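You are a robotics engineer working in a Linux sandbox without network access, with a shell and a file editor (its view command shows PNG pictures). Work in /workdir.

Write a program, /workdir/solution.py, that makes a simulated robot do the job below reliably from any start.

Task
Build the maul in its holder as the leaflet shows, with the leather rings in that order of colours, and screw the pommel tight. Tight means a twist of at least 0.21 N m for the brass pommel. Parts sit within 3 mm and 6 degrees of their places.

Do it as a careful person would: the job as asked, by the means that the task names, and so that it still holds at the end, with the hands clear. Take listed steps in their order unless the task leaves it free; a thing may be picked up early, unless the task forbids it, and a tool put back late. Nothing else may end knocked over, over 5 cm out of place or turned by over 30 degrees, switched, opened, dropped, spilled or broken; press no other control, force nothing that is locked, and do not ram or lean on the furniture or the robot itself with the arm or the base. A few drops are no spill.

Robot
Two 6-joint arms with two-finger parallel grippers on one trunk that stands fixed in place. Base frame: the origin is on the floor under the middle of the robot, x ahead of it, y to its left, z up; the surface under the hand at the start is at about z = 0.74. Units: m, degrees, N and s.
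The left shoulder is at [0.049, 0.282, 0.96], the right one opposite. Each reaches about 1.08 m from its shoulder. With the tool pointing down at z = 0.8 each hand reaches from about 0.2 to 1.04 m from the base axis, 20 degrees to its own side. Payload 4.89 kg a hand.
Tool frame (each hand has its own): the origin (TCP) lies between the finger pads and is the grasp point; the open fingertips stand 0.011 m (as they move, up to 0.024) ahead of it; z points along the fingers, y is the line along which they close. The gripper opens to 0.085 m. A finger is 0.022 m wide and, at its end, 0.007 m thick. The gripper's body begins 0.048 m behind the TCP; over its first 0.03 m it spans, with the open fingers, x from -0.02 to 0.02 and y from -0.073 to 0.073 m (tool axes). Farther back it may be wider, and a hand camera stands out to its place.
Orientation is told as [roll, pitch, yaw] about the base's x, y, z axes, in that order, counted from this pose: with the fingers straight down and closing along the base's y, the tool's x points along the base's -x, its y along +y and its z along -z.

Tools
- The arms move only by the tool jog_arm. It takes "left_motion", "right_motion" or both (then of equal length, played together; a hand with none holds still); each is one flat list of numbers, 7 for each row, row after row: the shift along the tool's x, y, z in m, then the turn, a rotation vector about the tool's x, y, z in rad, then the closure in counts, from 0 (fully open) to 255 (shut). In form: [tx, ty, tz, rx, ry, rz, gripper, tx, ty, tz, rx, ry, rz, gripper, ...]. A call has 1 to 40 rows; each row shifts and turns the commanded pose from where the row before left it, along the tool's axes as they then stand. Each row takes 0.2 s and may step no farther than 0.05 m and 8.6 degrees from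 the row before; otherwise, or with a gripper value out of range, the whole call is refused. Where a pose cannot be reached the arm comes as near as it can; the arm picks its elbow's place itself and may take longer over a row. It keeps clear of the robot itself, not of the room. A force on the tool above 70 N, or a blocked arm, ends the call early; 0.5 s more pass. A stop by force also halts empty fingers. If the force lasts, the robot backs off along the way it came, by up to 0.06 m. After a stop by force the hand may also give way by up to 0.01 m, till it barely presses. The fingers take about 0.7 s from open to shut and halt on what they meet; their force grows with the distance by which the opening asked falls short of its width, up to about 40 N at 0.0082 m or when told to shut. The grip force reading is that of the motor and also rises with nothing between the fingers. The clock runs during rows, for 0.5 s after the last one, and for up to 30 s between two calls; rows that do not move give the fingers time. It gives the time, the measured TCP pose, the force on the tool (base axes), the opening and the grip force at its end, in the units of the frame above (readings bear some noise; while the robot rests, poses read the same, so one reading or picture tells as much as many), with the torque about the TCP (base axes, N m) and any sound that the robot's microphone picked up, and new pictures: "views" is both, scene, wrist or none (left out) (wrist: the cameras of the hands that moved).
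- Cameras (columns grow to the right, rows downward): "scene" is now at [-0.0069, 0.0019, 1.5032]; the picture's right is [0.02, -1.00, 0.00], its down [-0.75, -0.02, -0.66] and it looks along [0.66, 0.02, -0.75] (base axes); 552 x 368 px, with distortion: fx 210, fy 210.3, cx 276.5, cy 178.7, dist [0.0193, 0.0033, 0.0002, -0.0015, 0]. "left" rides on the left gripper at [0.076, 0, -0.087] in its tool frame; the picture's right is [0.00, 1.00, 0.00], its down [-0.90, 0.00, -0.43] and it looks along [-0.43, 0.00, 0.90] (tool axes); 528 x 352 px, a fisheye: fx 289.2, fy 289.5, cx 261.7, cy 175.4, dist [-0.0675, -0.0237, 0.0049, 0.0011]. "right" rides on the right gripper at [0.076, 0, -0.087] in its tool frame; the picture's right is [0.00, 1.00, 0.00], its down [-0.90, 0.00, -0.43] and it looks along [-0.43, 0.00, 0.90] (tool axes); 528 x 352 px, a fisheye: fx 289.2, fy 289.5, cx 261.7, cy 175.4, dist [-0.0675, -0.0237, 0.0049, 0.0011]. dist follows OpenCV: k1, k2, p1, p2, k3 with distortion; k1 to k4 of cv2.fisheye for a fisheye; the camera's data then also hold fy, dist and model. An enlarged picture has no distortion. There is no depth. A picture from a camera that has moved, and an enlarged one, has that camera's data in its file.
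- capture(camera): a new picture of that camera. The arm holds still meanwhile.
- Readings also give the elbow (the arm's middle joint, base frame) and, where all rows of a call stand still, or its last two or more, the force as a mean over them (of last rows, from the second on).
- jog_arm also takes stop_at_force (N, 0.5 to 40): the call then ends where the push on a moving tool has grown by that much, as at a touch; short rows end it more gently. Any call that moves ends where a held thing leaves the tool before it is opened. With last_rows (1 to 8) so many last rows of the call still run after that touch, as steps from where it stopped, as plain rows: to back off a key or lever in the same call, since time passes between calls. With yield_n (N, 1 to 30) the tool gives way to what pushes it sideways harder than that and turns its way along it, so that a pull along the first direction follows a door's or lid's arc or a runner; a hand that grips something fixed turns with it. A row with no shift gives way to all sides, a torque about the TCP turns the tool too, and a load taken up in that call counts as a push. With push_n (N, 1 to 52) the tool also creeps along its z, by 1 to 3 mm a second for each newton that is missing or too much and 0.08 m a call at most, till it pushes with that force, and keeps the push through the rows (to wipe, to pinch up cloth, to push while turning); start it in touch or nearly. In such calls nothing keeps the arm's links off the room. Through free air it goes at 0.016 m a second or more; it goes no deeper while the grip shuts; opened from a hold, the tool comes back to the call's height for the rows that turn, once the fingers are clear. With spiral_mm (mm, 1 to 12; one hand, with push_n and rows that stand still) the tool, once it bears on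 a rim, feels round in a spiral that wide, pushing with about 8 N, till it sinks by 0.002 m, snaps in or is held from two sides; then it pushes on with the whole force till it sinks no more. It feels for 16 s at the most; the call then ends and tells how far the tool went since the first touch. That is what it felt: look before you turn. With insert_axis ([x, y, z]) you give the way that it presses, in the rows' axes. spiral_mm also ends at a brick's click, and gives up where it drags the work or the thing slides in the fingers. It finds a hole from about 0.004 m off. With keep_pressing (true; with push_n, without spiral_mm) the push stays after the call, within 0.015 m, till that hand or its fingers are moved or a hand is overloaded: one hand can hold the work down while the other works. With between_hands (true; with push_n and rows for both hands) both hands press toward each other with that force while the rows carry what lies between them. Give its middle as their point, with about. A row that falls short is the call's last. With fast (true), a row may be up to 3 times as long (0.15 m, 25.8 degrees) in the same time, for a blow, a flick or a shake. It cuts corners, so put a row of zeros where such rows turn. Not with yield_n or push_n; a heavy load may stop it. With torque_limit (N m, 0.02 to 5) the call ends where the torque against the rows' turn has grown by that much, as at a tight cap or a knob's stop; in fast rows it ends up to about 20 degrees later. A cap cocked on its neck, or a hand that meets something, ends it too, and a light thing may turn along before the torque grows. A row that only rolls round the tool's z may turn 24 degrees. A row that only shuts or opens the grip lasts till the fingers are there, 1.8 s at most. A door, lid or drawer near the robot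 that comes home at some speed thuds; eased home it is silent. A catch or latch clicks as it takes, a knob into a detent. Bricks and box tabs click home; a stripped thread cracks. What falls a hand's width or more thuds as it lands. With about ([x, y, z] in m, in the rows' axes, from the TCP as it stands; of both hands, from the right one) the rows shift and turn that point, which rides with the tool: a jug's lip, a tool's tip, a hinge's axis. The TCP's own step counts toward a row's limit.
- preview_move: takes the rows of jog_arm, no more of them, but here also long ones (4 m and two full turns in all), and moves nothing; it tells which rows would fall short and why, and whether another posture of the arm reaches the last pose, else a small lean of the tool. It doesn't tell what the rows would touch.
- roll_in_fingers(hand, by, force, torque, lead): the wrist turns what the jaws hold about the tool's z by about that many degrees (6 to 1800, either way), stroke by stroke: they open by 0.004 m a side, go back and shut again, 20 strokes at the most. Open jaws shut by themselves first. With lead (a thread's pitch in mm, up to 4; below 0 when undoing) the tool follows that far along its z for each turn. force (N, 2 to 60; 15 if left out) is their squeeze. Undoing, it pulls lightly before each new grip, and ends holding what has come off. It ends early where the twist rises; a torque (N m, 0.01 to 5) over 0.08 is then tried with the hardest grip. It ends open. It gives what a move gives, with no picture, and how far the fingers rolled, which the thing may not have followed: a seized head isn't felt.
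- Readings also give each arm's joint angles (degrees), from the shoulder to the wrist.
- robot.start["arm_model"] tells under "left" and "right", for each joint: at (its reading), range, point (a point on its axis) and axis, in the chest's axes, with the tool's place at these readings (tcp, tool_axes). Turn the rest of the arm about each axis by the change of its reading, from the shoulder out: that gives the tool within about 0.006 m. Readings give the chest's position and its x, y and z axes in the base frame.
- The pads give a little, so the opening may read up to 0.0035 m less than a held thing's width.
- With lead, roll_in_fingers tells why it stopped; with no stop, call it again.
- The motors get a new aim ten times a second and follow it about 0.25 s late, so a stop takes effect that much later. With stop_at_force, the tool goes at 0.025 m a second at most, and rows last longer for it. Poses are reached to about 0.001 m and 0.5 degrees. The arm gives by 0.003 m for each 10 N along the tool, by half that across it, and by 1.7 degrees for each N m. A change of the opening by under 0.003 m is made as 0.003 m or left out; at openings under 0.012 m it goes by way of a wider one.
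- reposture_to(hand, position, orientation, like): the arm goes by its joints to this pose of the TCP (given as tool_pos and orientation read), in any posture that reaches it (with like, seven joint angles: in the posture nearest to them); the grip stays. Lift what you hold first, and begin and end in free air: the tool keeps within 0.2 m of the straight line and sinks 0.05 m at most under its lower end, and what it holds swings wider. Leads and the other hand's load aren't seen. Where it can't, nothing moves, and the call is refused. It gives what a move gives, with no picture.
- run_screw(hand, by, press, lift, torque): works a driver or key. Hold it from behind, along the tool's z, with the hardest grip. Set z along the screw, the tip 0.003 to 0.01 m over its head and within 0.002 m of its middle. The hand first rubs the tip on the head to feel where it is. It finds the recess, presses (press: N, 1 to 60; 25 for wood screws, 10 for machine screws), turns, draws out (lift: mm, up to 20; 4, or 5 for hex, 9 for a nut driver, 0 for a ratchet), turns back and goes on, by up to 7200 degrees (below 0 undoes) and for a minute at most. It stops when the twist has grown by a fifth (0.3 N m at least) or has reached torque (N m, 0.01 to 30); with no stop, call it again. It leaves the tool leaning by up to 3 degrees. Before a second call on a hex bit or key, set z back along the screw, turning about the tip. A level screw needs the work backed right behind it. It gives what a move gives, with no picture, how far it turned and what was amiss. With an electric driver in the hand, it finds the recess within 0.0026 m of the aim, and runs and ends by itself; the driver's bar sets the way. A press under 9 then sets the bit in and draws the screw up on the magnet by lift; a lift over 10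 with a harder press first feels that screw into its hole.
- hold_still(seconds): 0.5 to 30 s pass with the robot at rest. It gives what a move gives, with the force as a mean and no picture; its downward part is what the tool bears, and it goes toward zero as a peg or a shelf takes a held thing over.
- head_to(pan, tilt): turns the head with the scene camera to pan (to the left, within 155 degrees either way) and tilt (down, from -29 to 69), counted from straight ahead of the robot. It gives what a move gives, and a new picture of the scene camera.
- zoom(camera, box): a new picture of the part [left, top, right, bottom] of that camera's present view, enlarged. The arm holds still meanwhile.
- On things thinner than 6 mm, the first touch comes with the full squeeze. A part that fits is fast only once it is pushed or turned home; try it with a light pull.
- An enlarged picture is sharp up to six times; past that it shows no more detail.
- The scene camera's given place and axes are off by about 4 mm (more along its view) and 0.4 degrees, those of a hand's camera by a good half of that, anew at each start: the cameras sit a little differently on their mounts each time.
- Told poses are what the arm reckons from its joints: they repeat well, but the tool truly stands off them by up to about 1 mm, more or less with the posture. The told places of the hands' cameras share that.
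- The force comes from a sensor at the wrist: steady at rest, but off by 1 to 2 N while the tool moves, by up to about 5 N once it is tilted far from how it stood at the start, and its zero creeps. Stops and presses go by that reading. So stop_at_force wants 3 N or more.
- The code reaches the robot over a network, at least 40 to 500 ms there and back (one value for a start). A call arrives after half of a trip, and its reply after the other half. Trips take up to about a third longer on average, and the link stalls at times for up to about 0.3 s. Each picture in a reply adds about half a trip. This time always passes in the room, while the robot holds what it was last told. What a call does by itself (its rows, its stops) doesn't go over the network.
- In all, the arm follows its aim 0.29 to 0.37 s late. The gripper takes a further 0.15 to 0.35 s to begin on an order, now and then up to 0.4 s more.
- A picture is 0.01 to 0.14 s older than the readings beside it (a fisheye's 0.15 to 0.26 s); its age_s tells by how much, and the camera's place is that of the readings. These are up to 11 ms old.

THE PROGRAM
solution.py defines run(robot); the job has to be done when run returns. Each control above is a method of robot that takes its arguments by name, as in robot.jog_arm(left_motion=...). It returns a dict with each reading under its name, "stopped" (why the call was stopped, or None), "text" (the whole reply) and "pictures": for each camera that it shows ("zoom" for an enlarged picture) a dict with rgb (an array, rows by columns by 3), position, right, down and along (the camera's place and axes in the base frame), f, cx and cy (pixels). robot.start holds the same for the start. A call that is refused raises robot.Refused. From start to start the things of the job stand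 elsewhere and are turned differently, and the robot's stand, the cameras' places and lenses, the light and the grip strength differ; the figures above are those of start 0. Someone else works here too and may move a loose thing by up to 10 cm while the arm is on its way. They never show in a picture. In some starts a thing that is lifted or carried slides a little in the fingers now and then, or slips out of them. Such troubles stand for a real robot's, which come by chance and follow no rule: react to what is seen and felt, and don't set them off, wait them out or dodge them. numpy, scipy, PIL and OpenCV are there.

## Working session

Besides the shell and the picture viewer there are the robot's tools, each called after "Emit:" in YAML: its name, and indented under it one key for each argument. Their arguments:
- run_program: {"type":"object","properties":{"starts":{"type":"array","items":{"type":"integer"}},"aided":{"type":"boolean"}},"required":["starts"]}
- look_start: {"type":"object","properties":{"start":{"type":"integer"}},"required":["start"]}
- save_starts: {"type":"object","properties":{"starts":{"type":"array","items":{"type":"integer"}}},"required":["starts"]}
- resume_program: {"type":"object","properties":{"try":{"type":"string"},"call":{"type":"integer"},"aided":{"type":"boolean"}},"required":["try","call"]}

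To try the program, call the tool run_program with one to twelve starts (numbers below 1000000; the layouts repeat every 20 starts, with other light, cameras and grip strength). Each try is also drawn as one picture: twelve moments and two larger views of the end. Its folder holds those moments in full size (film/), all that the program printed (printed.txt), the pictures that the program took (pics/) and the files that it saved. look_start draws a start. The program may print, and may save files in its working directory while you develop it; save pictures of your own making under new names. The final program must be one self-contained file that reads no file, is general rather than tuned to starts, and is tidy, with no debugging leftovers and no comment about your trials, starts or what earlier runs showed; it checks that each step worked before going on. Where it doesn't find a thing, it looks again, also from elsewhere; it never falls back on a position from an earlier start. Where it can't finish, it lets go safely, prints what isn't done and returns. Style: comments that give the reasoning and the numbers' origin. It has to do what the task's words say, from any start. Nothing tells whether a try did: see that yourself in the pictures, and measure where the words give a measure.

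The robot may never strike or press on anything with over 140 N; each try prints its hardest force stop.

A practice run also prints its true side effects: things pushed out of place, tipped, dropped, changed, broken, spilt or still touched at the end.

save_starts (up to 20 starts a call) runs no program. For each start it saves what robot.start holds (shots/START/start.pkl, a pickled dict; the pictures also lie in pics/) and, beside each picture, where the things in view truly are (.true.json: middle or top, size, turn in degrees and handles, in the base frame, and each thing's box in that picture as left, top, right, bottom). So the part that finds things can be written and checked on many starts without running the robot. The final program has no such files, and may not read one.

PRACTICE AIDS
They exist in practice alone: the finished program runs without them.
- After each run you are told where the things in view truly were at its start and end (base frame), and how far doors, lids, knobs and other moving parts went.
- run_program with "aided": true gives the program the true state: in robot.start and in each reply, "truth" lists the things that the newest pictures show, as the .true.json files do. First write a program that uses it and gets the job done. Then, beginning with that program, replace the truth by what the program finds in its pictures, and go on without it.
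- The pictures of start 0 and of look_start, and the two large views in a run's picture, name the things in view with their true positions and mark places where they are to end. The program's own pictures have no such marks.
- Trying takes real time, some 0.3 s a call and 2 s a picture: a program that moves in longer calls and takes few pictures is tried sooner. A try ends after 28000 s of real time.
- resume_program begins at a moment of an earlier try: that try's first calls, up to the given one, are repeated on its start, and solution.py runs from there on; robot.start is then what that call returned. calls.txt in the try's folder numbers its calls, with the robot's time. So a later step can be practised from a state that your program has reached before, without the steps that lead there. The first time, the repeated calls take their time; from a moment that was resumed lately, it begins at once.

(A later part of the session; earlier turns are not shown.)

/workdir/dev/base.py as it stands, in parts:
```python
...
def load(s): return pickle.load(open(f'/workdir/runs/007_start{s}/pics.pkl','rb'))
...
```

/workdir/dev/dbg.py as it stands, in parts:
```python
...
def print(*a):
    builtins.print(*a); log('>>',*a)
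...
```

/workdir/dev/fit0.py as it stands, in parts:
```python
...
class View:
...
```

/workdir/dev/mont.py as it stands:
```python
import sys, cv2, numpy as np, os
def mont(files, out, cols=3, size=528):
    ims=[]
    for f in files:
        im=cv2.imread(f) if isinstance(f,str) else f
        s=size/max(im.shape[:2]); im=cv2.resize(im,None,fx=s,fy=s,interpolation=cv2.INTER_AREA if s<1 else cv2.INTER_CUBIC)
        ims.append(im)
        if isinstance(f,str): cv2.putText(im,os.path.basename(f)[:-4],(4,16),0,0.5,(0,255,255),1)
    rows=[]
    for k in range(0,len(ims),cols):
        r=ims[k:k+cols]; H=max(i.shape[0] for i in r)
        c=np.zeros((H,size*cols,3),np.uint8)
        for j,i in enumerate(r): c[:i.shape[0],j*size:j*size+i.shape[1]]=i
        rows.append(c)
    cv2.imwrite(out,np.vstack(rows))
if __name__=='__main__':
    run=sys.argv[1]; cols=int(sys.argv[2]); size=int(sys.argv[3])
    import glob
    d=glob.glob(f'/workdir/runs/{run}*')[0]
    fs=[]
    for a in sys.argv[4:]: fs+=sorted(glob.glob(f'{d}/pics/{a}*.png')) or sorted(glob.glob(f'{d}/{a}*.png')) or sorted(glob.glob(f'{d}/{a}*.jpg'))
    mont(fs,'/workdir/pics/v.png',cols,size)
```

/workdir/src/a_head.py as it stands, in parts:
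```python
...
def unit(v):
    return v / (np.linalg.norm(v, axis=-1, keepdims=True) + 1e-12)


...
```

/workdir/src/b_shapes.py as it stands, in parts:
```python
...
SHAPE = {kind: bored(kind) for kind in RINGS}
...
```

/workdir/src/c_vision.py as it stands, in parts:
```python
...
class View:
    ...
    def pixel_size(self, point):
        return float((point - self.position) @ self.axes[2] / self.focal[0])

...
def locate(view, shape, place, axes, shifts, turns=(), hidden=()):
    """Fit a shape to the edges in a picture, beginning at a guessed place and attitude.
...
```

```bash
cd /workdir; sed -n 1,60p runs/017_start2/log.txt | cut -c1-200; grep -n "sup" runs/017_start2/log.txt | grep -v "rot.*[0-9]\.[0-9][0-9]\]" | sed -n 1,5p >/dev/null; sed -n 220,228p runs/017_start2/log.txt | cut -c1-200
```

```text
#1 2.0 jog_ l [ 519.9  440.2 1119.9] [0.0, 0.0, -0.1] F [-0.1, -0.6, 0.7] T [0.09, -0.02, 0.0] w 0.0851 0.1   
#2 4.1 jog_ l [ 519.9  440.  1119.9] [0.0, 0.0, -0.1] F [-0.14, -0.5, 0.8] T [0.07, -0.03, 0.0] w 0.0299 0.2   
   fit001 pads sup 1.00 at [ 520.29  439.41 1122.61] d [ 0.39 -0.59  2.71] rot [ 0.02  0.   -0.03]
   fit002 pads sup 1.00 at [ 520.28  439.41 1122.62] d [ 3.4  -0.58 -1.27] rot [ 0.02  0.   -0.03]
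   fit003 pads sup 1.00 at [ 520.28  439.41 1122.62] d [-2.63 -0.59  6.7 ] rot [ 0.03  0.   -0.03]
#4 6.3 jog_ l [ 519.9  440.  1119.9] [0.0, 0.0, -0.1] F [-0.13, -0.48, 0.85] T [0.09, -0.03, -0.01] w 0.0552 0.0   
   fit004 pads sup 1.00 at [ 520.58  439.99 1118.75] d [ 0.68 -0.01 -1.15] rot [ 0.03 -0.   -0.04]
   fit005 pads sup 0.65 at [ 520.54  439.99 1127.25] d [ 3.72 -0.03  3.41] rot [-0.02  0.    0.03]
   fit006 pads sup 1.00 at [ 520.58  439.99 1118.75] d [-2.39  0.    2.79] rot [ 0.03 -0.   -0.04]
#6 8.4 jog_ l [ 519.9  440.  1119.9] [0.0, 0.0, -0.1] F [-0.14, -0.45, 0.84] T [0.03, -0.04, 0.01] w 0.04 0.0   
   fit007 pads sup 0.98 at [ 519.56  440.02 1120.52] d [-0.34  0.02  0.62] rot [ 0.04 -0.   -0.05]
   fit008 pads sup 0.98 at [ 519.56  440.02 1120.52] d [ 2.73  0.   -3.33] rot [ 0.04 -0.   -0.05]
   fit009 pads sup 0.63 at [ 526.18  441.6  1110.31] d [ 3.21  1.62 -5.64] rot [ 0.18 -0.   -0.23]
#8 11.7 jog_ r [ 519.8 -440.2 1120.6] [0.1, 0.0, 0.0] F [0.2, -0.2, 0.4] T [0.04, 0.04, -0.02] w 0.0851 0.0   
#9 13.8 jog_ r [ 519.9 -440.1 1120.6] [0.0, 0.0, 0.0] F [0.04, -0.17, 0.24] T [0.02, 0.03, -0.03] w 0.0297 0.0   
   fit010 pads sup 0.99 at [ 520.24 -442.44 1123.13] d [ 0.34 -2.34  2.53] rot [ 0.01  0.   -0.01]
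   fit011 pads sup 0.99 at [ 520.24 -442.44 1123.13] d [ 3.33 -2.31 -1.47] rot [ 0.01  0.   -0.01]
   fit012 pads sup 0.62 at [ 519.55 -438.17 1113.97] d [-3.34  1.9  -2.62] rot [ 0.1   0.   -0.14]
#11 16.0 jog_ r [ 519.9 -440.1 1120.6] [0.0, 0.0, 0.0] F [-0.01, -0.18, 0.26] T [0.03, -0.01, -0.01] w 0.0548 0.1   
   fit013 pads sup 1.00 at [ 520.26 -440.14 1119.95] d [ 0.36 -0.04 -0.65] rot [ 0.01 -0.   -0.02]
   fit014 pads sup 0.65 at [ 520.24 -440.15 1126.08] d [ 3.39 -0.11  1.52] rot [-0.01  0.    0.01]
   fit015 pads sup 0.70 at [ 520.39 -439.66 1115.77] d [-2.56  0.5  -0.87] rot [ 1.08 -0.02 -1.4 ]
-- find_holder
#13 17.4 head r [ 519.9 -440.1 1120.6] [0.0, 0.0, 0.0] F [0.0, -0.2, 0.3] T [0.03, 0.0, -0.02] w 0.0548 0.0 {'pan': 0, 'tilt': 50}  
   seen 
   seen holder(610,80)1.00
#16 22.4 jog_ l [ 610.2   80.7 1041.6] [-0.1, 0.2, -44.9] F [0.5, 0.1, 0.5] T [-0.04, 0.06, 0.01] w 0.0752 0.1   
   fit016 holder sup 0.95 at [599.02  79.8  752.  ] d [-10.66  -0.69   0.  ] rot [ 0.    0.   -0.74]
#18 26.1 jog_ l [ 519.7  440.3 1119.7] [0.2, -0.2, -0.1] F [0.7, -0.3, 0.5] T [0.04, 0.08, -0.01] w 0.0752 0.0   
-- survey
   seen brown(562,-79)0.81 brown(636,-44)0.81 brown(548,-139)0.81 blue(446,-135)0.87 ferrule(361,-188)0.98 ferrule(840,-96)0.80 ferrule(840,-97)0.78 black(555,-17)0.81 black(844,-97)0.66 pommel(836,-9
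   seen rod(720,164)0.82 red(559,296)0.94 red(719,43)0.93 brown(426,179)0.81 brown(641,373)0.66 head(456,53)0.68 ferrule(720,165)0.83 black(602,191)0.81 black(555,-17)0.80 pommel(550,199)1.00 pommel(5
#22 32.9 jog_ l [ 680.9  200.1 1100.3] [-0.1, 0.0, -0.1] F [0.1, 0.7, 1.2] T [-0.12, 0.01, 0.02] w 0.0851 0.0   
#24 35.8 jog_ l [ 520.1  440.  1120.7] [-0.2, -0.1, -0.1] F [0.4, -0.1, 0.3] T [0.0, 0.05, -0.01] w 0.0851 0.0   
   seen rod(718,163)0.90 red(718,42)0.91 red(561,294)0.83 ferrule(718,163)0.69 black(556,-16)0.90 black(604,190)0.95 pommel(551,198)0.81
#25 40.5 jog_ r [ 680.5 -199.3 1099. ] [0.0, 0.1, 0.0] F [-0.9, -0.2, 0.8] T [0.01, -0.13, -0.01] w 0.0851 0.1   
#27 43.4 jog_ r [ 519.5 -439.9 1119.7] [0.1, 0.0, 0.0] F [0.1, 0.4, 0.3] T [-0.07, 0.04, -0.01] w 0.0851 0.0   
   seen brown(637,-43)0.81 brown(564,-78)0.85 brown(550,-138)0.90 black(557,-16)0.91 black(814,-78)0.72
#28 47.2 jog_ l [ 420.1  199.9 1099.5] [-0.1, -0.1, -0.1] F [0.4, 0.4, 1.5] T [-0.06, 0.07, -0.01] w 0.0851 0.0   
#30 49.9 jog_ l [ 520.2  440.6 1119.9] [-0.2, 0.0, -0.1] F [-0.1, 0.2, 0.8] T [-0.05, -0.04, 0.01] w 0.0851 0.0   
   seen red(559,292)0.77 brown(428,178)0.97 head(457,53)0.65 black(602,188)0.71 black(555,-17)0.84 pommel(550,196)1.00
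#31 53.6 jog_ r [ 420.1 -200.2 1099.3] [0.0, 0.0, 0.0] F [-0.3, -0.6, 0.4] T [0.1, -0.07, -0.01] w 0.0851 0.1   
#33 56.3 jog_ r [ 520.5 -440.  1120.6] [0.1, 0.0, 0.0] F [-0.5, 0.2, 0.1] T [-0.02, -0.06, -0.02] w 0.0851 0.1   
   seen brown(636,-43)0.91 brown(563,-78)0.90 brown(549,-138)0.85 blue(448,-133)0.87 black(556,-16)0.93
-- take rod
#34 61.7 jog_ l [717.8 163.7 989.7] [0.2, -17.8, -45.0] F [0.3, -0.7, 1.5] T [0.15, 0.09, 0.03] w 0.04 0.0   
   fit017 rod sup 0.93 at [718.75 163.06 740.  ] d [0.49 0.3  0.  ] rot [ 0.    0.   -0.47]
   fit018 other sup 1.00 at [718.71 163.08 740.  ] d [-0.04  0.03  0.  ] rot [0. 0. 0.]
#36 67.1 jog_ l [718.1 164.3 905.6] [0.2, -17.9, -45.0] F [0.0, -0.9, 2.1] T [0.17, 0.07, 0.05] w 0.04 0.0 {'stop_at_force': 6.0}  
   fit019 rod sup 0.87 at [718.54 163.28 740.  ] d [-0.2   0.22  0.  ] rot [0.   0.   0.04]
   fit020 other sup 0.96 at [718.22 163.59 740.  ] d [-0.33  0.31  0.  ] rot [0. 0. 0.]
#38 69.6 jog_ l [718.  164.2 905.8] [0.2, -17.9, -45.0] F [0.26, -0.9, 2.1] T [0.14, 0.11, 0.03] w 0.0099 29.7   
#39 70.9 jog_ l [718.  164.1 945.7] [0.2, -17.9, -45.0] F [0.8, -1.1, -0.5] T [0.21, 0.16, 0.03] w 0.0099 29.9   
-- set_rod left
#40 73.0 jog_ l [599.8  81.7 952. ] [-0.1, -18.2, -74.6] F [1.1, -0.4, -0.6] T [0.15, 0.17, -0.04] w 0.0099 29.6   
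   fit021 rod sup 0.92 at [599.12  79.37 785.88] d [-0.12 -0.2  -0.33] rot [-0.   -0.    0.16]
   fit022 other sup 0.98 at [599.19  79.76 752.  ] d [ 0.18 -0.03  0.  ] rot [0. 0. 0.]
#42 77.7 jog_ l [600.5  81.4 917.9] [-0.1, -18.2, -74.5] F [-0.1, -0.5, -0.5] T [0.15, 0.03, 0.03] w 0.0099 29.9 {'stop_at_force': 4.0} stopped in row 18 (left hand): FORCE 
#43 80.1 jog_ l [600.5  81.4 996.3] [-0.1, -18.2, -74.5] F [0.4, -0.5, 1.8] T [0.14, 0.06, 0.0] w 0.0405 0.0   
-- is_on_rod right
-- take black
#88 228.5 jog_ r [ 519.7 -440.4 1119.5] [0.0, 0.1, 0.0] F [-0.5, -0.1, 0.6] T [0.01, -0.07, -0.03] w 0.0532 0.0   
#89 233.1 jog_ l [550.7 -22.7 853.4] [-0.3, -35.9, 60.1] F [-0.5, 0.4, -0.7] T [-0.01, -0.04, -0.05] w 0.0451 0.0   
   fit146 black sup 0.35 at [556.64 -16.13 740.  ] d [1.41 0.55 0.  ] rot [0. 0. 0.]
   fit147 black sup 0.35 at [556.64 -16.13 740.  ] d [1.41 0.55 0.  ] rot [0. 0. 0.]
   fit148 black sup 0.40 at [551.2  -27.99 752.  ] d [ -4.03 -11.31   0.  ] rot [0. 0. 0.]
   fit149 black sup 0.29 at [544.02 -28.41 755.5 ] d [ -5.7  -11.73   0.  ] rot [ 0.    0.   11.04]
   fit150 black sup 0.23 at [537.63 -26.03 767.5 ] d [-12.09  -9.36   0.  ] rot [ 0.    0.   -5.91]
   fit151 black sup 0.29 at [546.29 -28.98 755.5 ] d [ -3.62 -10.88   0.  ] rot [ 0.    0.   10.34]
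```

```bash
cd /workdir; ls runs/017_start2/fit146* runs/017_start2/fit0[2-5]*head* | head -5; grep -n "fit.*\(head\|black\|brown\|red\|ferrule\) sup" runs/017_start2/log.txt | grep "740\.  \] d" | awk '{print $2,$3,$4,$5,$6,$7,$8,$9,$10,$11,$12,$13,$14}' | head -50; python3 dev/mont.py runs/017_start2 3 500 'fit146*' 'fit024*' 'fit025*' 'fit053*' 'fit054*' 'fit236*'
```

```text
runs/017_start2/fit024_head.jpg
runs/017_start2/fit025_head.jpg
runs/017_start2/fit026_head.jpg
runs/017_start2/fit027_head.jpg
runs/017_start2/fit028_head.jpg
fit024 head sup 0.56 at [458.75 53.24 740. ] d [3.19 0.49 0.
fit025 head sup 0.56 at [458.75 53.24 740. ] d [3.19 0.49 0.
fit051 head sup 0.36 at [456.56 54.13 740. ] d [-2.19 0.89 0.
fit052 head sup 0.45 at [458.85 53.11 740. ] d [ 0.1 -0.13
fit053 head sup 0.45 at [458.85 53.11 740. ] d [ 0.1 -0.13
fit079 head sup 0.51 at [458.66 53.51 740. ] d [2.55 0.48 0.
fit080 head sup 0.51 at [458.66 53.51 740. ] d [2.55 0.48 0.
fit106 head sup 0.48 at [458.67 53.17 740. ] d [ 0.01 -0.34
fit107 head sup 0.52 at [459. 53.58 740. ] d [0.34 0.06 0.
fit108 head sup 0.52 at [459. 53.58 740. ] d [0.34 0.06 0.
fit134 head sup 0.86 at [459.23 53.68 740. ] d [0.23 0.11 0.
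fit140 ferrule sup 0.94 at [ 363.55 -185.99 740. ] d [2.33 1.98
fit141 ferrule sup 0.98 at [ 363.22 -185.71 740. ] d [-0.33 0.28
fit146 black sup 0.35 at [556.64 -16.13 740. ] d [1.41 0.55 0.
fit147 black sup 0.35 at [556.64 -16.13 740. ] d [1.41 0.55 0.
fit173 black sup 0.32 at [556.71 -16.21 740. ] d [1.47 0.46 0.
fit174 black sup 0.32 at [556.71 -16.21 740. ] d [1.47 0.46 0.
fit200 black sup 0.72 at [557.32 -15.87 740. ] d [2.01 0.81 0.
fit201 black sup 0.72 at [557.32 -15.87 740. ] d [2.01 0.81 0.
fit227 black sup 0.69 at [557.35 -15.59 740. ] d [0.03 0.27 0.
fit233 brown sup 0.39 at [428.45 178.94 740. ] d [2.64 0.03 0.
fit234 brown sup 0.39 at [428.45 178.94 740. ] d [2.64 0.03 0.
fit260 brown sup 0.37 at [428.43 179.18 740. ] d [2.62 0.25 0.
fit261 brown sup 0.37 at [428.43 179.18 740. ] d [2.62 0.25 0.
fit287 brown sup 0.35 at [428.13 178.95 740. ] d [2.37 0.04 0.
fit288 brown sup 0.35 at [428.13 178.95 740. ] d [2.37 0.04 0.
fit314 brown sup 0.46 at [428.74 178.78 740. ] d [ 2.97 -0.12
fit315 brown sup 0.46 at [428.74 178.78 740. ] d [ 2.97 -0.12
fit341 brown sup 0.41 at [428.29 178.78 740. ] d [ 2.49 -0.12
fit342 brown sup 0.41 at [428.29 178.78 740. ] d [ 2.49 -0.12
fit368 brown sup 0.52 at [563.5 -78.14 740. ] d [1.27 0.88 0.
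fit369 brown sup 0.52 at [563.5 -78.14 740. ] d [1.27 0.88 0.
fit395 brown sup 0.46 at [563.03 -77.49 740. ] d [-0.47 0.65 0.
fit396 brown sup 0.56 at [428.43 178.82 740. ] d [ 2.63 -0.07
fit397 brown sup 0.56 at [428.43 178.82 740. ] d [ 2.63 -0.07
fit423 brown sup 0.82 at [428.09 178.67 740. ] d [-0.34 -0.15 0.
fit428 brown sup 0.47 at [563.73 -78.18 740. ] d [ 0.23 -0.05
fit429 brown sup 0.47 at [563.73 -78.18 740. ] d [ 0.23 -0.05
fit455 brown sup 0.33 at [636.57 -43.01 740. ] d [0.72 0.67 0.
fit456 brown sup 0.33 at [636.57 -43.01 740. ] d [0.72 0.67 0.
fit482 brown sup 0.56 at [ 549.43 -138.27 740. ] d [1.49 1.19
fit483 brown sup 0.56 at [ 549.43 -138.27 740. ] d [1.49 1.19
fit509 brown sup 0.48 at [ 548.99 -137.42 740. ] d [-0.44 0.84
fit510 brown sup 0.32 at [636.46 -43.14 740. ] d [0.51 0.45 0.
fit511 brown sup 0.32 at [636.46 -43.14 740. ] d [0.51 0.45 0.
fit537 brown sup 0.38 at [ 549.35 -137.93 740. ] d [1.47 1.5
fit538 brown sup 0.38 at [ 549.35 -137.93 740. ] d [1.47 1.5
fit564 brown sup 0.36 at [563.61 -78.51 740. ] d [1.36 0.58 0.
fit565 brown sup 0.36 at [563.61 -78.51 740. ] d [1.36 0.58 0.
fit591 brown sup 0.47 at [ 549.42 -137.94 740. ] d [1.54 1.58Traceback (most recent call last):
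  File "/workdir/dev/mont.py", line 19, in <module>
    d=glob.glob(f'/workdir/runs/{run}*')[0]
      ~~~~~~~~~~~~~~~~~~~~~~~~~~~~~~~~~~^^^
IndexError: list index out of range
```

```bash
cd /workdir; python3 dev/mont.py 017_start2 3 500 'fit146*' 'fit024*' 'fit052*' 'fit233*' 'fit455*' 'fit140*'
```

```text
(no output)
```

View /workdir/pics/v.png

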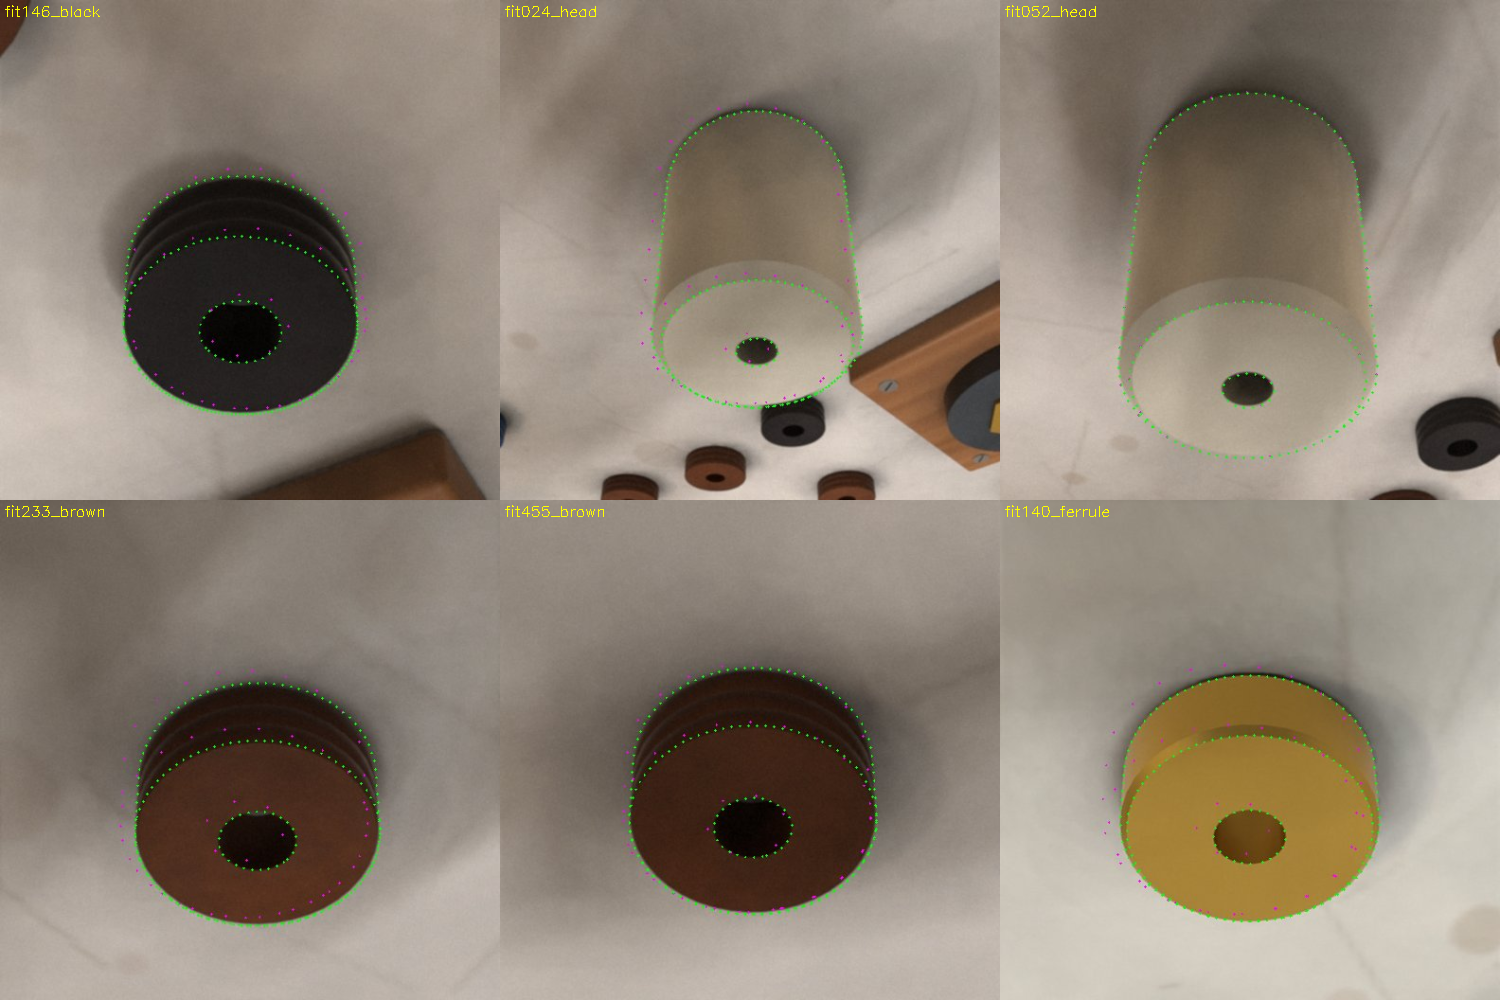

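```bash
cd /workdir; cat dev/base.py; cat > dev/refit.py <<'E'
import sys,pickle,glob
sys.path.insert(0,'/workdir/dev')
src=''.join(open(f).read() for f in sorted(glob.glob('/workdir/src/[a-z]_*.py')))
exec(src)
np.set_printoptions(precision=2,suppress=True,linewidth=200)
def fits(run):
    f=open(glob.glob(f'/workdir/runs/{run}*')[0]+'/fits.pkl','rb')
    while True:
        try: n,name,v,sh,place,axes,shifts,turns,hidden,fit=pickle.load(f)
        except EOFError: return
        yield n,name,v,sh,place,axes,shifts,turns,hidden,fit
def mkview(v):
    view=View.__new__(View); view.__dict__.update(v); view.rgb=cv2.imdecode(v['rgb'],1)
    view.image=view.rgb.astype(np.float32)/np.float32(np.percentile(view.rgb,85)+10)
    return view
E
cat > dev/r1.py <<'E'
exec(open('/workdir/dev/refit.py').read())
for run in sys.argv[1:]:
  last=None
  for n,name,v,sh,place,axes,shifts,turns,hidden,fit in fits(run):
    if name in SHAPE and name!='holder' and abs(place[2]-0.74)<1e-4 and axes[2,2]>0.99 and len(shifts)==2:
        key=(name,tuple(np.round(v['position'],4)))
        if key==last: continue
        last=key
        view=mkview(v); sight=unit(place-view.position)
        f=locate(view,SHAPE[name],place,axes,shifts+[(sight,0.006)],turns,hidden)
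        t=(f.place[2]-0.74)/sight[2]
        print(n,name,'L' if 0 else '',f"old {fit['support']:.2f} new {f.support:.2f} depth {t*1000:.1f} of {np.linalg.norm(place-view.position)*1000:.0f}",(f.place-sight*t-fit['place'])*1000,f'px {view.pixel_size(place)*1000:.3f}')
E
python3 dev/r1.py 017_start2 | head -40;  python3 dev/r1.py 017_start7 | head -40
```

```text
import glob,pickle,sys,time
src=''.join(open(f).read() for f in sorted(glob.glob('/workdir/src/[a-z]_*.py')))
exec(compile(src,'src','exec'))
sys.path.insert(0,'/workdir/dev'); from mont import mont
np.set_printoptions(precision=2, suppress=True, linewidth=160)
STARTS=[0,1,2,3,5,7,9,12,13,15,17,18]

def load(s): return pickle.load(open(f'/workdir/runs/007_start{s}/pics.pkl','rb'))
def true_parts(t):
    out=[]
    for x in t:
        n=x['name']; w=round(x['size'][0]*1000)
        k={'core rod':'rod','maul head':'head','brass ferrule':'ferrule','brass pommel':'pommel'}.get(n) or ({31:'black',34:'brown',36:'red',37:'blue'}.get(w) if n=='leather ring' else None)
        if k: out.append((k,np.array([*x['centre'][:2],x['foot_top_z'][0]])))
    return out
17 rod  old 0.93 new 0.99 depth 0.6 of 322 [0.01 0.01 0.  ] px 0.222
19 rod  old 0.87 new 0.93 depth 1.0 of 243 [0.03 0.01 0.  ] px 0.157
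24 head  old 0.56 new 0.65 depth 1.3 of 198 [-0.05  0.08  0.  ] px 0.289
51 head  old 0.36 new 0.91 depth 1.0 of 139 [ 1.7  -0.94  0.  ] px 0.218
52 head  old 0.45 new 0.67 depth 1.6 of 198 [-0.07  0.16  0.  ] px 0.237
79 head  old 0.51 new 0.74 depth 1.6 of 199 [-0.12  0.04  0.  ] px 0.237
106 head  old 0.48 new 0.90 depth 1.2 of 139 [-0.31  0.08  0.  ] px 0.217
107 head  old 0.52 new 0.74 depth 0.6 of 200 [-0.01 -0.01  0.  ] px 0.238
134 head  old 0.86 new 0.93 depth -0.2 of 140 [-0. -0.  0.] px 0.216
140 ferrule  old 0.94 new 0.93 depth -0.1 of 181 [-0. -0.  0.] px 0.147
141 ferrule  old 0.98 new 0.99 depth 0.5 of 129 [ 0.   -0.01  0.  ] px 0.141
146 black  old 0.35 new 0.94 depth 3.2 of 181 [0.1  0.08 0.  ] px 0.129
173 black  old 0.32 new 0.94 depth 3.8 of 179 [0.11 0.09 0.  ] px 0.127
200 black  old 0.72 new 0.94 depth 2.3 of 210 [0.18 0.26 0.  ] px 0.125
227 black  old 0.69 new 0.84 depth 1.6 of 135 [0.15 0.22 0.  ] px 0.129
233 brown  old 0.39 new 0.89 depth 3.0 of 180 [ 0.07 -0.09  0.  ] px 0.135
260 brown  old 0.37 new 0.85 depth 3.3 of 180 [-0.04 -0.1   0.  ] px 0.135
287 brown  old 0.35 new 0.92 depth 3.4 of 180 [ 0.12 -0.07  0.  ] px 0.135
314 brown  old 0.46 new 0.90 depth 2.6 of 179 [-0.04 -0.06  0.  ] px 0.135
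341 brown  old 0.41 new 0.94 depth 3.0 of 179 [0.04 0.02 0.  ] px 0.135
368 brown  old 0.52 new 0.97 depth 3.6 of 180 [-0.22  0.23  0.  ] px 0.135
395 brown  old 0.46 new 0.99 depth 3.3 of 129 [-0.15 -0.09  0.  ] px 0.130
396 brown  old 0.56 new 0.92 depth 2.5 of 180 [0.08 0.06 0.  ] px 0.135
423 brown  old 0.82 new 0.97 depth 1.8 of 129 [-0.02  0.05  0.  ] px 0.130
428 brown  old 0.47 new 0.96 depth 3.1 of 179 [-0.03  0.02  0.  ] px 0.134
455 brown  old 0.33 new 0.94 depth 3.2 of 180 [ 0.08 -0.04  0.  ] px 0.135
482 brown  old 0.56 new 0.95 depth 3.3 of 180 [-0.1   0.12  0.  ] px 0.134
509 brown  old 0.48 new 0.98 depth 3.1 of 129 [-0.18 -0.11  0.  ] px 0.131
510 brown  old 0.32 new 0.95 depth 3.1 of 179 [0.03 0.02 0.  ] px 0.135
537 brown  old 0.38 new 0.92 depth 3.2 of 180 [ 0.   -0.01  0.  ] px 0.135
564 brown  old 0.36 new 0.96 depth 3.2 of 179 [0.05 0.01 0.  ] px 0.134
591 brown  old 0.47 new 0.98 depth 3.1 of 178 [0.   0.04 0.  ] px 0.135
618 brown  old 0.44 new 0.96 depth 2.8 of 180 [-0.    0.02  0.  ] px 0.135
645 brown  old 0.77 new 0.93 depth 2.0 of 181 [-0.03  0.01  0.  ] px 0.135
672 brown  old 0.98 new 0.99 depth 0.6 of 130 [-0.04 -0.01  0.  ] px 0.131
677 red  old 0.44 new 0.93 depth 2.9 of 181 [ 0.06 -0.15  0.  ] px 0.139
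704 red  old 0.34 new 0.93 depth 3.1 of 180 [ 0.11 -0.1   0.  ] px 0.140
731 red  old 0.46 new 0.94 depth 2.7 of 180 [ 0.12 -0.04  0.  ] px 0.140
758 red  old 0.32 new 0.94 depth 3.3 of 179 [0.06 0.01 0.  ] px 0.138
785 red  old 0.38 new 0.94 depth 2.9 of 179 [0.03 0.05 0.  ] px 0.139
17 rod  old 1.00 new 1.00 depth -0.5 of 345 [0.   0.01 0.  ] px 0.211
19 rod  old 1.00 new 1.00 depth 0.1 of 263 [ 0. -0.  0.] px 0.157
24 head  old 0.62 new 0.67 depth 0.2 of 201 [0.   0.01 0.  ] px 0.240
25 head  old 0.68 new 0.92 depth -0.5 of 141 [-0.01  0.02  0.  ] px 0.217
26 head  old 0.67 new 0.74 depth 0.4 of 200 [-0.01 -0.01  0.  ] px 0.240
27 head  old 0.49 new 0.91 depth -0.6 of 140 [-0.   -0.02  0.  ] px 0.218
28 head  old 0.63 new 0.72 depth 0.5 of 200 [-0.01  0.01  0.  ] px 0.238
29 head  old 0.47 new 0.90 depth -0.7 of 140 [ 0.08 -0.02  0.  ] px 0.217
30 head  old 0.52 new 0.72 depth 1.1 of 202 [-0.05 -0.08  0.  ] px 0.242
57 head  old 0.89 new 0.89 depth -0.1 of 142 [-0. -0.  0.] px 0.220
62 ferrule  old 0.88 new 0.88 depth 0.2 of 212 [-0.01  0.    0.  ] px 0.142
63 ferrule  old 0.95 new 0.95 depth 0.2 of 136 [-0. -0.  0.] px 0.152
69 black  old 0.56 new 0.93 depth 2.5 of 184 [ 0.08 -0.    0.  ] px 0.130
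96 black  old 0.73 new 0.99 depth 2.1 of 132 [0.05 0.08 0.  ] px 0.126
101 brown  old 0.70 new 0.94 depth 2.2 of 185 [0.07 0.02 0.  ] px 0.136
128 brown  old 0.66 new 0.99 depth 2.0 of 132 [-0.02  0.01  0.  ] px 0.132
133 brown  old 0.66 new 0.96 depth 2.5 of 184 [0.1  0.01 0.  ] px 0.136
160 brown  old 0.79 new 0.95 depth 1.9 of 132 [0.1  0.07 0.  ] px 0.133
165 red  old 0.78 new 0.92 depth 1.9 of 181 [ 0.03 -0.1   0.  ] px 0.139
192 red  old 0.98 new 0.98 depth 0.1 of 129 [ 0.01 -0.01  0.  ] px 0.136
197 blue  old 0.95 new 0.97 depth 1.6 of 181 [-0.    0.02  0.  ] px 0.142
198 blue  old 0.97 new 0.98 depth -0.1 of 128 [-0.01  0.01  0.  ] px 0.138
203 red  old 0.77 new 0.90 depth 2.5 of 212 [0.27 0.25 0.  ] px 0.134
230 red  old 0.64 new 0.91 depth 2.2 of 136 [0.37 0.34 0.  ] px 0.144
235 brown  old 0.78 new 0.96 depth 2.4 of 210 [ 0.18 -0.27  0.  ] px 0.130
262 brown  old 0.72 new 0.81 depth 1.9 of 134 [ 0.3  -0.29  0.  ] px 0.138
267 brown  old 0.52 new 0.95 depth 2.5 of 183 [ 0.02 -0.02  0.  ] px 0.137
294 brown  old 0.79 new 0.97 depth 1.9 of 132 [ 0.02 -0.02  0.  ] px 0.132
299 black  old 0.74 new 0.89 depth 2.8 of 210 [ 0.25 -0.29  0.  ] px 0.124
326 black  old 0.63 new 0.91 depth 2.1 of 134 [ 0.31 -0.32  0.  ] px 0.130
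331 pommel  old 0.89 new 0.96 depth -1.1 of 214 [-0.  0.  0.] px 0.135
332 pommel  old 0.84 new 0.94 depth -0.8 of 138 [-0.01  0.02  0.  ] px 0.149
333 pommel  old 0.33 new 0.89 depth -6.9 of 215 [ 0.46 -0.22  0.  ] px 0.135
390 pommel  old 0.74 new 0.96 depth -2.1 of 212 [-0.06 -0.    0.  ] px 0.134
443 pommel  old 0.85 new 0.95 depth -1.0 of 136 [0.02 0.02 0.  ] px 0.149
```

```bash
cd /workdir; grep -v "fit.*rot \[.*[1-9].*\]$" runs/017_start7/log.txt | cut -c1-210 | sed -n '/take head/,/take ferrule/p' | head -70
```

```text
-- take head
#34 63.7 jog_ l [675.   99.6 878.3] [-0.4, -35.7, -44.8] F [-0.6, 0.6, -0.1] T [-0.08, -0.05, 0.01] w 0.068 0.0   
   fit024 head sup 0.62 at [678.75  94.92 740.  ] d [-0.39 -0.59  0.  ] rot [0. 0. 0.]
#36 68.8 jog_ l [674.6  99.  792.8] [-0.3, -35.7, -44.8] F [-0.3, 0.3, -0.1] T [-0.05, -0.04, 0.0] w 0.068 0.1 {'stop_at_force': 6.0}  
   fit025 head sup 0.68 at [678.89  94.66 740.  ] d [ 0.14 -0.27  0.  ] rot [0. 0. 0.]
#38 71.9 jog_ l [674.6  99.  792.8] [-0.3, -35.7, -44.8] F [-0.24, 0.44, -0.11] T [-0.06, -0.07, -0.01] w 0.0528 38.9   
#39 73.3 jog_ l [674.7  99.2 832.6] [0.1, -35.4, -45.0] F [0.2, 1.0, -0.7] T [-0.16, -0.01, -0.09] w 0.0424 0.0  stopped in row 3 (left hand): the held thing left the tool 
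>> Step 2, head: the left arm fell short: stopped in row 3 (left hand): the held thing left the tool; the commanded pose is now the measured one.
#40 75.3 jog_ l [674.5  98.9 886.6] [0.1, -35.4, -45.0] F [-0.1, 0.6, -0.9] T [-0.12, -0.04, -0.04] w 0.068 0.0   
-- survey
#41 78.7 jog_ l [ 520.6  439.1 1121.9] [0.2, -0.1, -0.2] F [0.2, -0.2, 0.0] T [0.03, 0.02, -0.01] w 0.068 0.1   
#42 81.9 jog_ r [ 519.2 -439.9 1119.5] [-0.1, -0.2, -0.2] F [0.1, 0.6, -0.1] T [-0.1, 0.03, -0.01] w 0.0401 0.1   
   seen brown(741,-268)0.93 brown(530,-106)0.87 brown(422,-135)0.85 black(486,-313)0.87 black(904,-296)0.79 black(894,-292)0.68 ferrule(663,-73)0.71 ferrule(753,-99)0.81 ferrule(900,-294)0.68 ferrule(900,-294)0
   seen brown(768,55)0.94 black(592,104)0.86 head(678,84)0.72 pommel(720,414)0.70 pommel(691,221)0.66 red(571,30)0.91
-- take head
#46 88.9 jog_ l [675.7  89.7 876.7] [0.1, -35.7, -75.1] F [-0.6, 1.0, 0.5] T [-0.1, -0.03, 0.03] w 0.068 0.1   
   fit026 head sup 0.67 at [676.33  83.63 740.  ] d [-1.22 -0.62  0.  ] rot [0. 0. 0.]
#48 94.0 jog_ l [674.7  88.6 792.2] [0.1, -35.7, -75.1] F [-0.3, 1.1, 0.6] T [-0.09, 0.0, 0.01] w 0.068 0.1 {'stop_at_force': 6.0}  
   fit027 head sup 0.49 at [676.19  82.9  740.  ] d [-0.14 -0.73  0.  ] rot [0. 0. 0.]
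#50 95.9 jog_ l [674.5  88.8 877.5] [0.1, -35.7, -75.1] F [-0.2, 0.7, -0.2] T [-0.11, 0.0, -0.01] w 0.068 0.0   
#51 99.0 jog_ l [671.2  85.2 877.9] [0.2, -36.1, -15.2] F [0.1, 0.7, -1.8] T [-0.12, -0.1, -0.07] w 0.068 0.0   
   fit028 head sup 0.63 at [676.7   83.96 740.  ] d [0.37 0.33 0.  ] rot [0. 0. 0.]
#53 104.2 jog_ l [671.3  85.1 792.1] [0.2, -36.1, -15.2] F [0.3, 0.6, -1.8] T [-0.11, -0.09, -0.06] w 0.068 0.0 {'stop_at_force': 6.0}  
   fit029 head sup 0.47 at [677.4   83.74 740.  ] d [ 0.7  -0.22  0.  ] rot [0. 0. 0.]
#55 106.1 jog_ l [671.6  84.9 877.9] [0.2, -36.1, -15.2] F [-0.1, 0.2, -1.7] T [-0.06, -0.14, -0.03] w 0.068 0.0   
#56 109.8 jog_ l [ 521.3  441.2 1120. ] [-0.3, 0.4, -0.1] F [0.0, -0.1, -0.3] T [0.01, -0.02, 0.0] w 0.068 0.0   
#57 117.9 jog_ r [673.4  80.2 877.1] [-0.2, -35.9, 45.1] F [0.1, 0.7, 1.2] T [-0.1, 0.09, -0.04] w 0.068 0.0   
   fit030 head sup 0.52 at [675.97  84.61 740.  ] d [-0.73  0.65  0.  ] rot [0. 0. 0.]
   fit031 head sup 0.52 at [675.97  84.61 740.  ] d [-0.73  0.65  0.  ] rot [0. 0. 0.]
   fit032 head sup 0.17 at [670.01  80.73 752.  ] d [-6.7  -3.23  0.  ] rot [0. 0. 0.]
#59 130.9 jog_ r [672.4  81.1 792.5] [-0.2, -35.9, 45.1] F [-0.5, 1.7, 1.3] T [-0.24, 0.03, -0.13] w 0.068 0.1 {'stop_at_force': 6.0}  
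   fit057 head sup 0.89 at [676.44  85.09 740.  ] d [0.47 0.48 0.  ] rot [0. 0. 0.]
#61 133.9 jog_ r [672.5  81.1 792.6] [-0.2, -35.9, 45.1] F [-0.3, 1.54, 1.2] T [-0.24, 0.05, -0.11] w 0.0528 39.3   
#62 135.3 jog_ r [672.5  81.1 832.4] [-0.2, -35.9, 45.1] F [-0.8, 1.2, -1.3] T [-0.15, -0.1, -0.15] w 0.0528 38.9   
-- thread right
#63 139.4 jog_ r [ 646.8  -75.6 1039.5] [0.1, -35.8, 44.9] F [-0.47, 0.86, -0.96] T [-0.14, -0.03, -0.13] w 0.0528 39.6   
#64 143.6 jog_ l [565.   13.9 980.4] [0.0, -35.9, -44.9] F [-0.1, 1.2, -0.4] T [-0.17, 0.0, -0.06] w 0.0752 0.0   
   fit059 other sup 0.84 at [654.75 -74.9  950.28] d [ 4.02 -4.16 -0.72] rot [0. 0. 0.]
   fit060 head sup 0.93 at [650.81 -71.49 986.08] d [ 0.58  0.82 -0.89] rot [0. 0. 0.]
   fit061 other sup 0.92 at [649.92 -70.32 950.89] d [-0.81  0.42 -0.11] rot [0. 0. 0.]
#67 156.1 jog_ r [646.8 -73.8 817.9] [-0.1, -36.0, 45.1] F [-0.3, 1.0, 1.0] T [-0.15, -0.07, -0.09] w 0.0528 39.7 {'stop_at_force': 5.0} stopped in row 20 (right hand): FORCE 
#68 159.5 jog_ r [ 566.  -156.1  980.3] [0.2, -36.1, 44.8] F [0.2, 1.4, 0.7] T [-0.17, 0.06, -0.09] w 0.0684 0.0   
-- take ferrule
```

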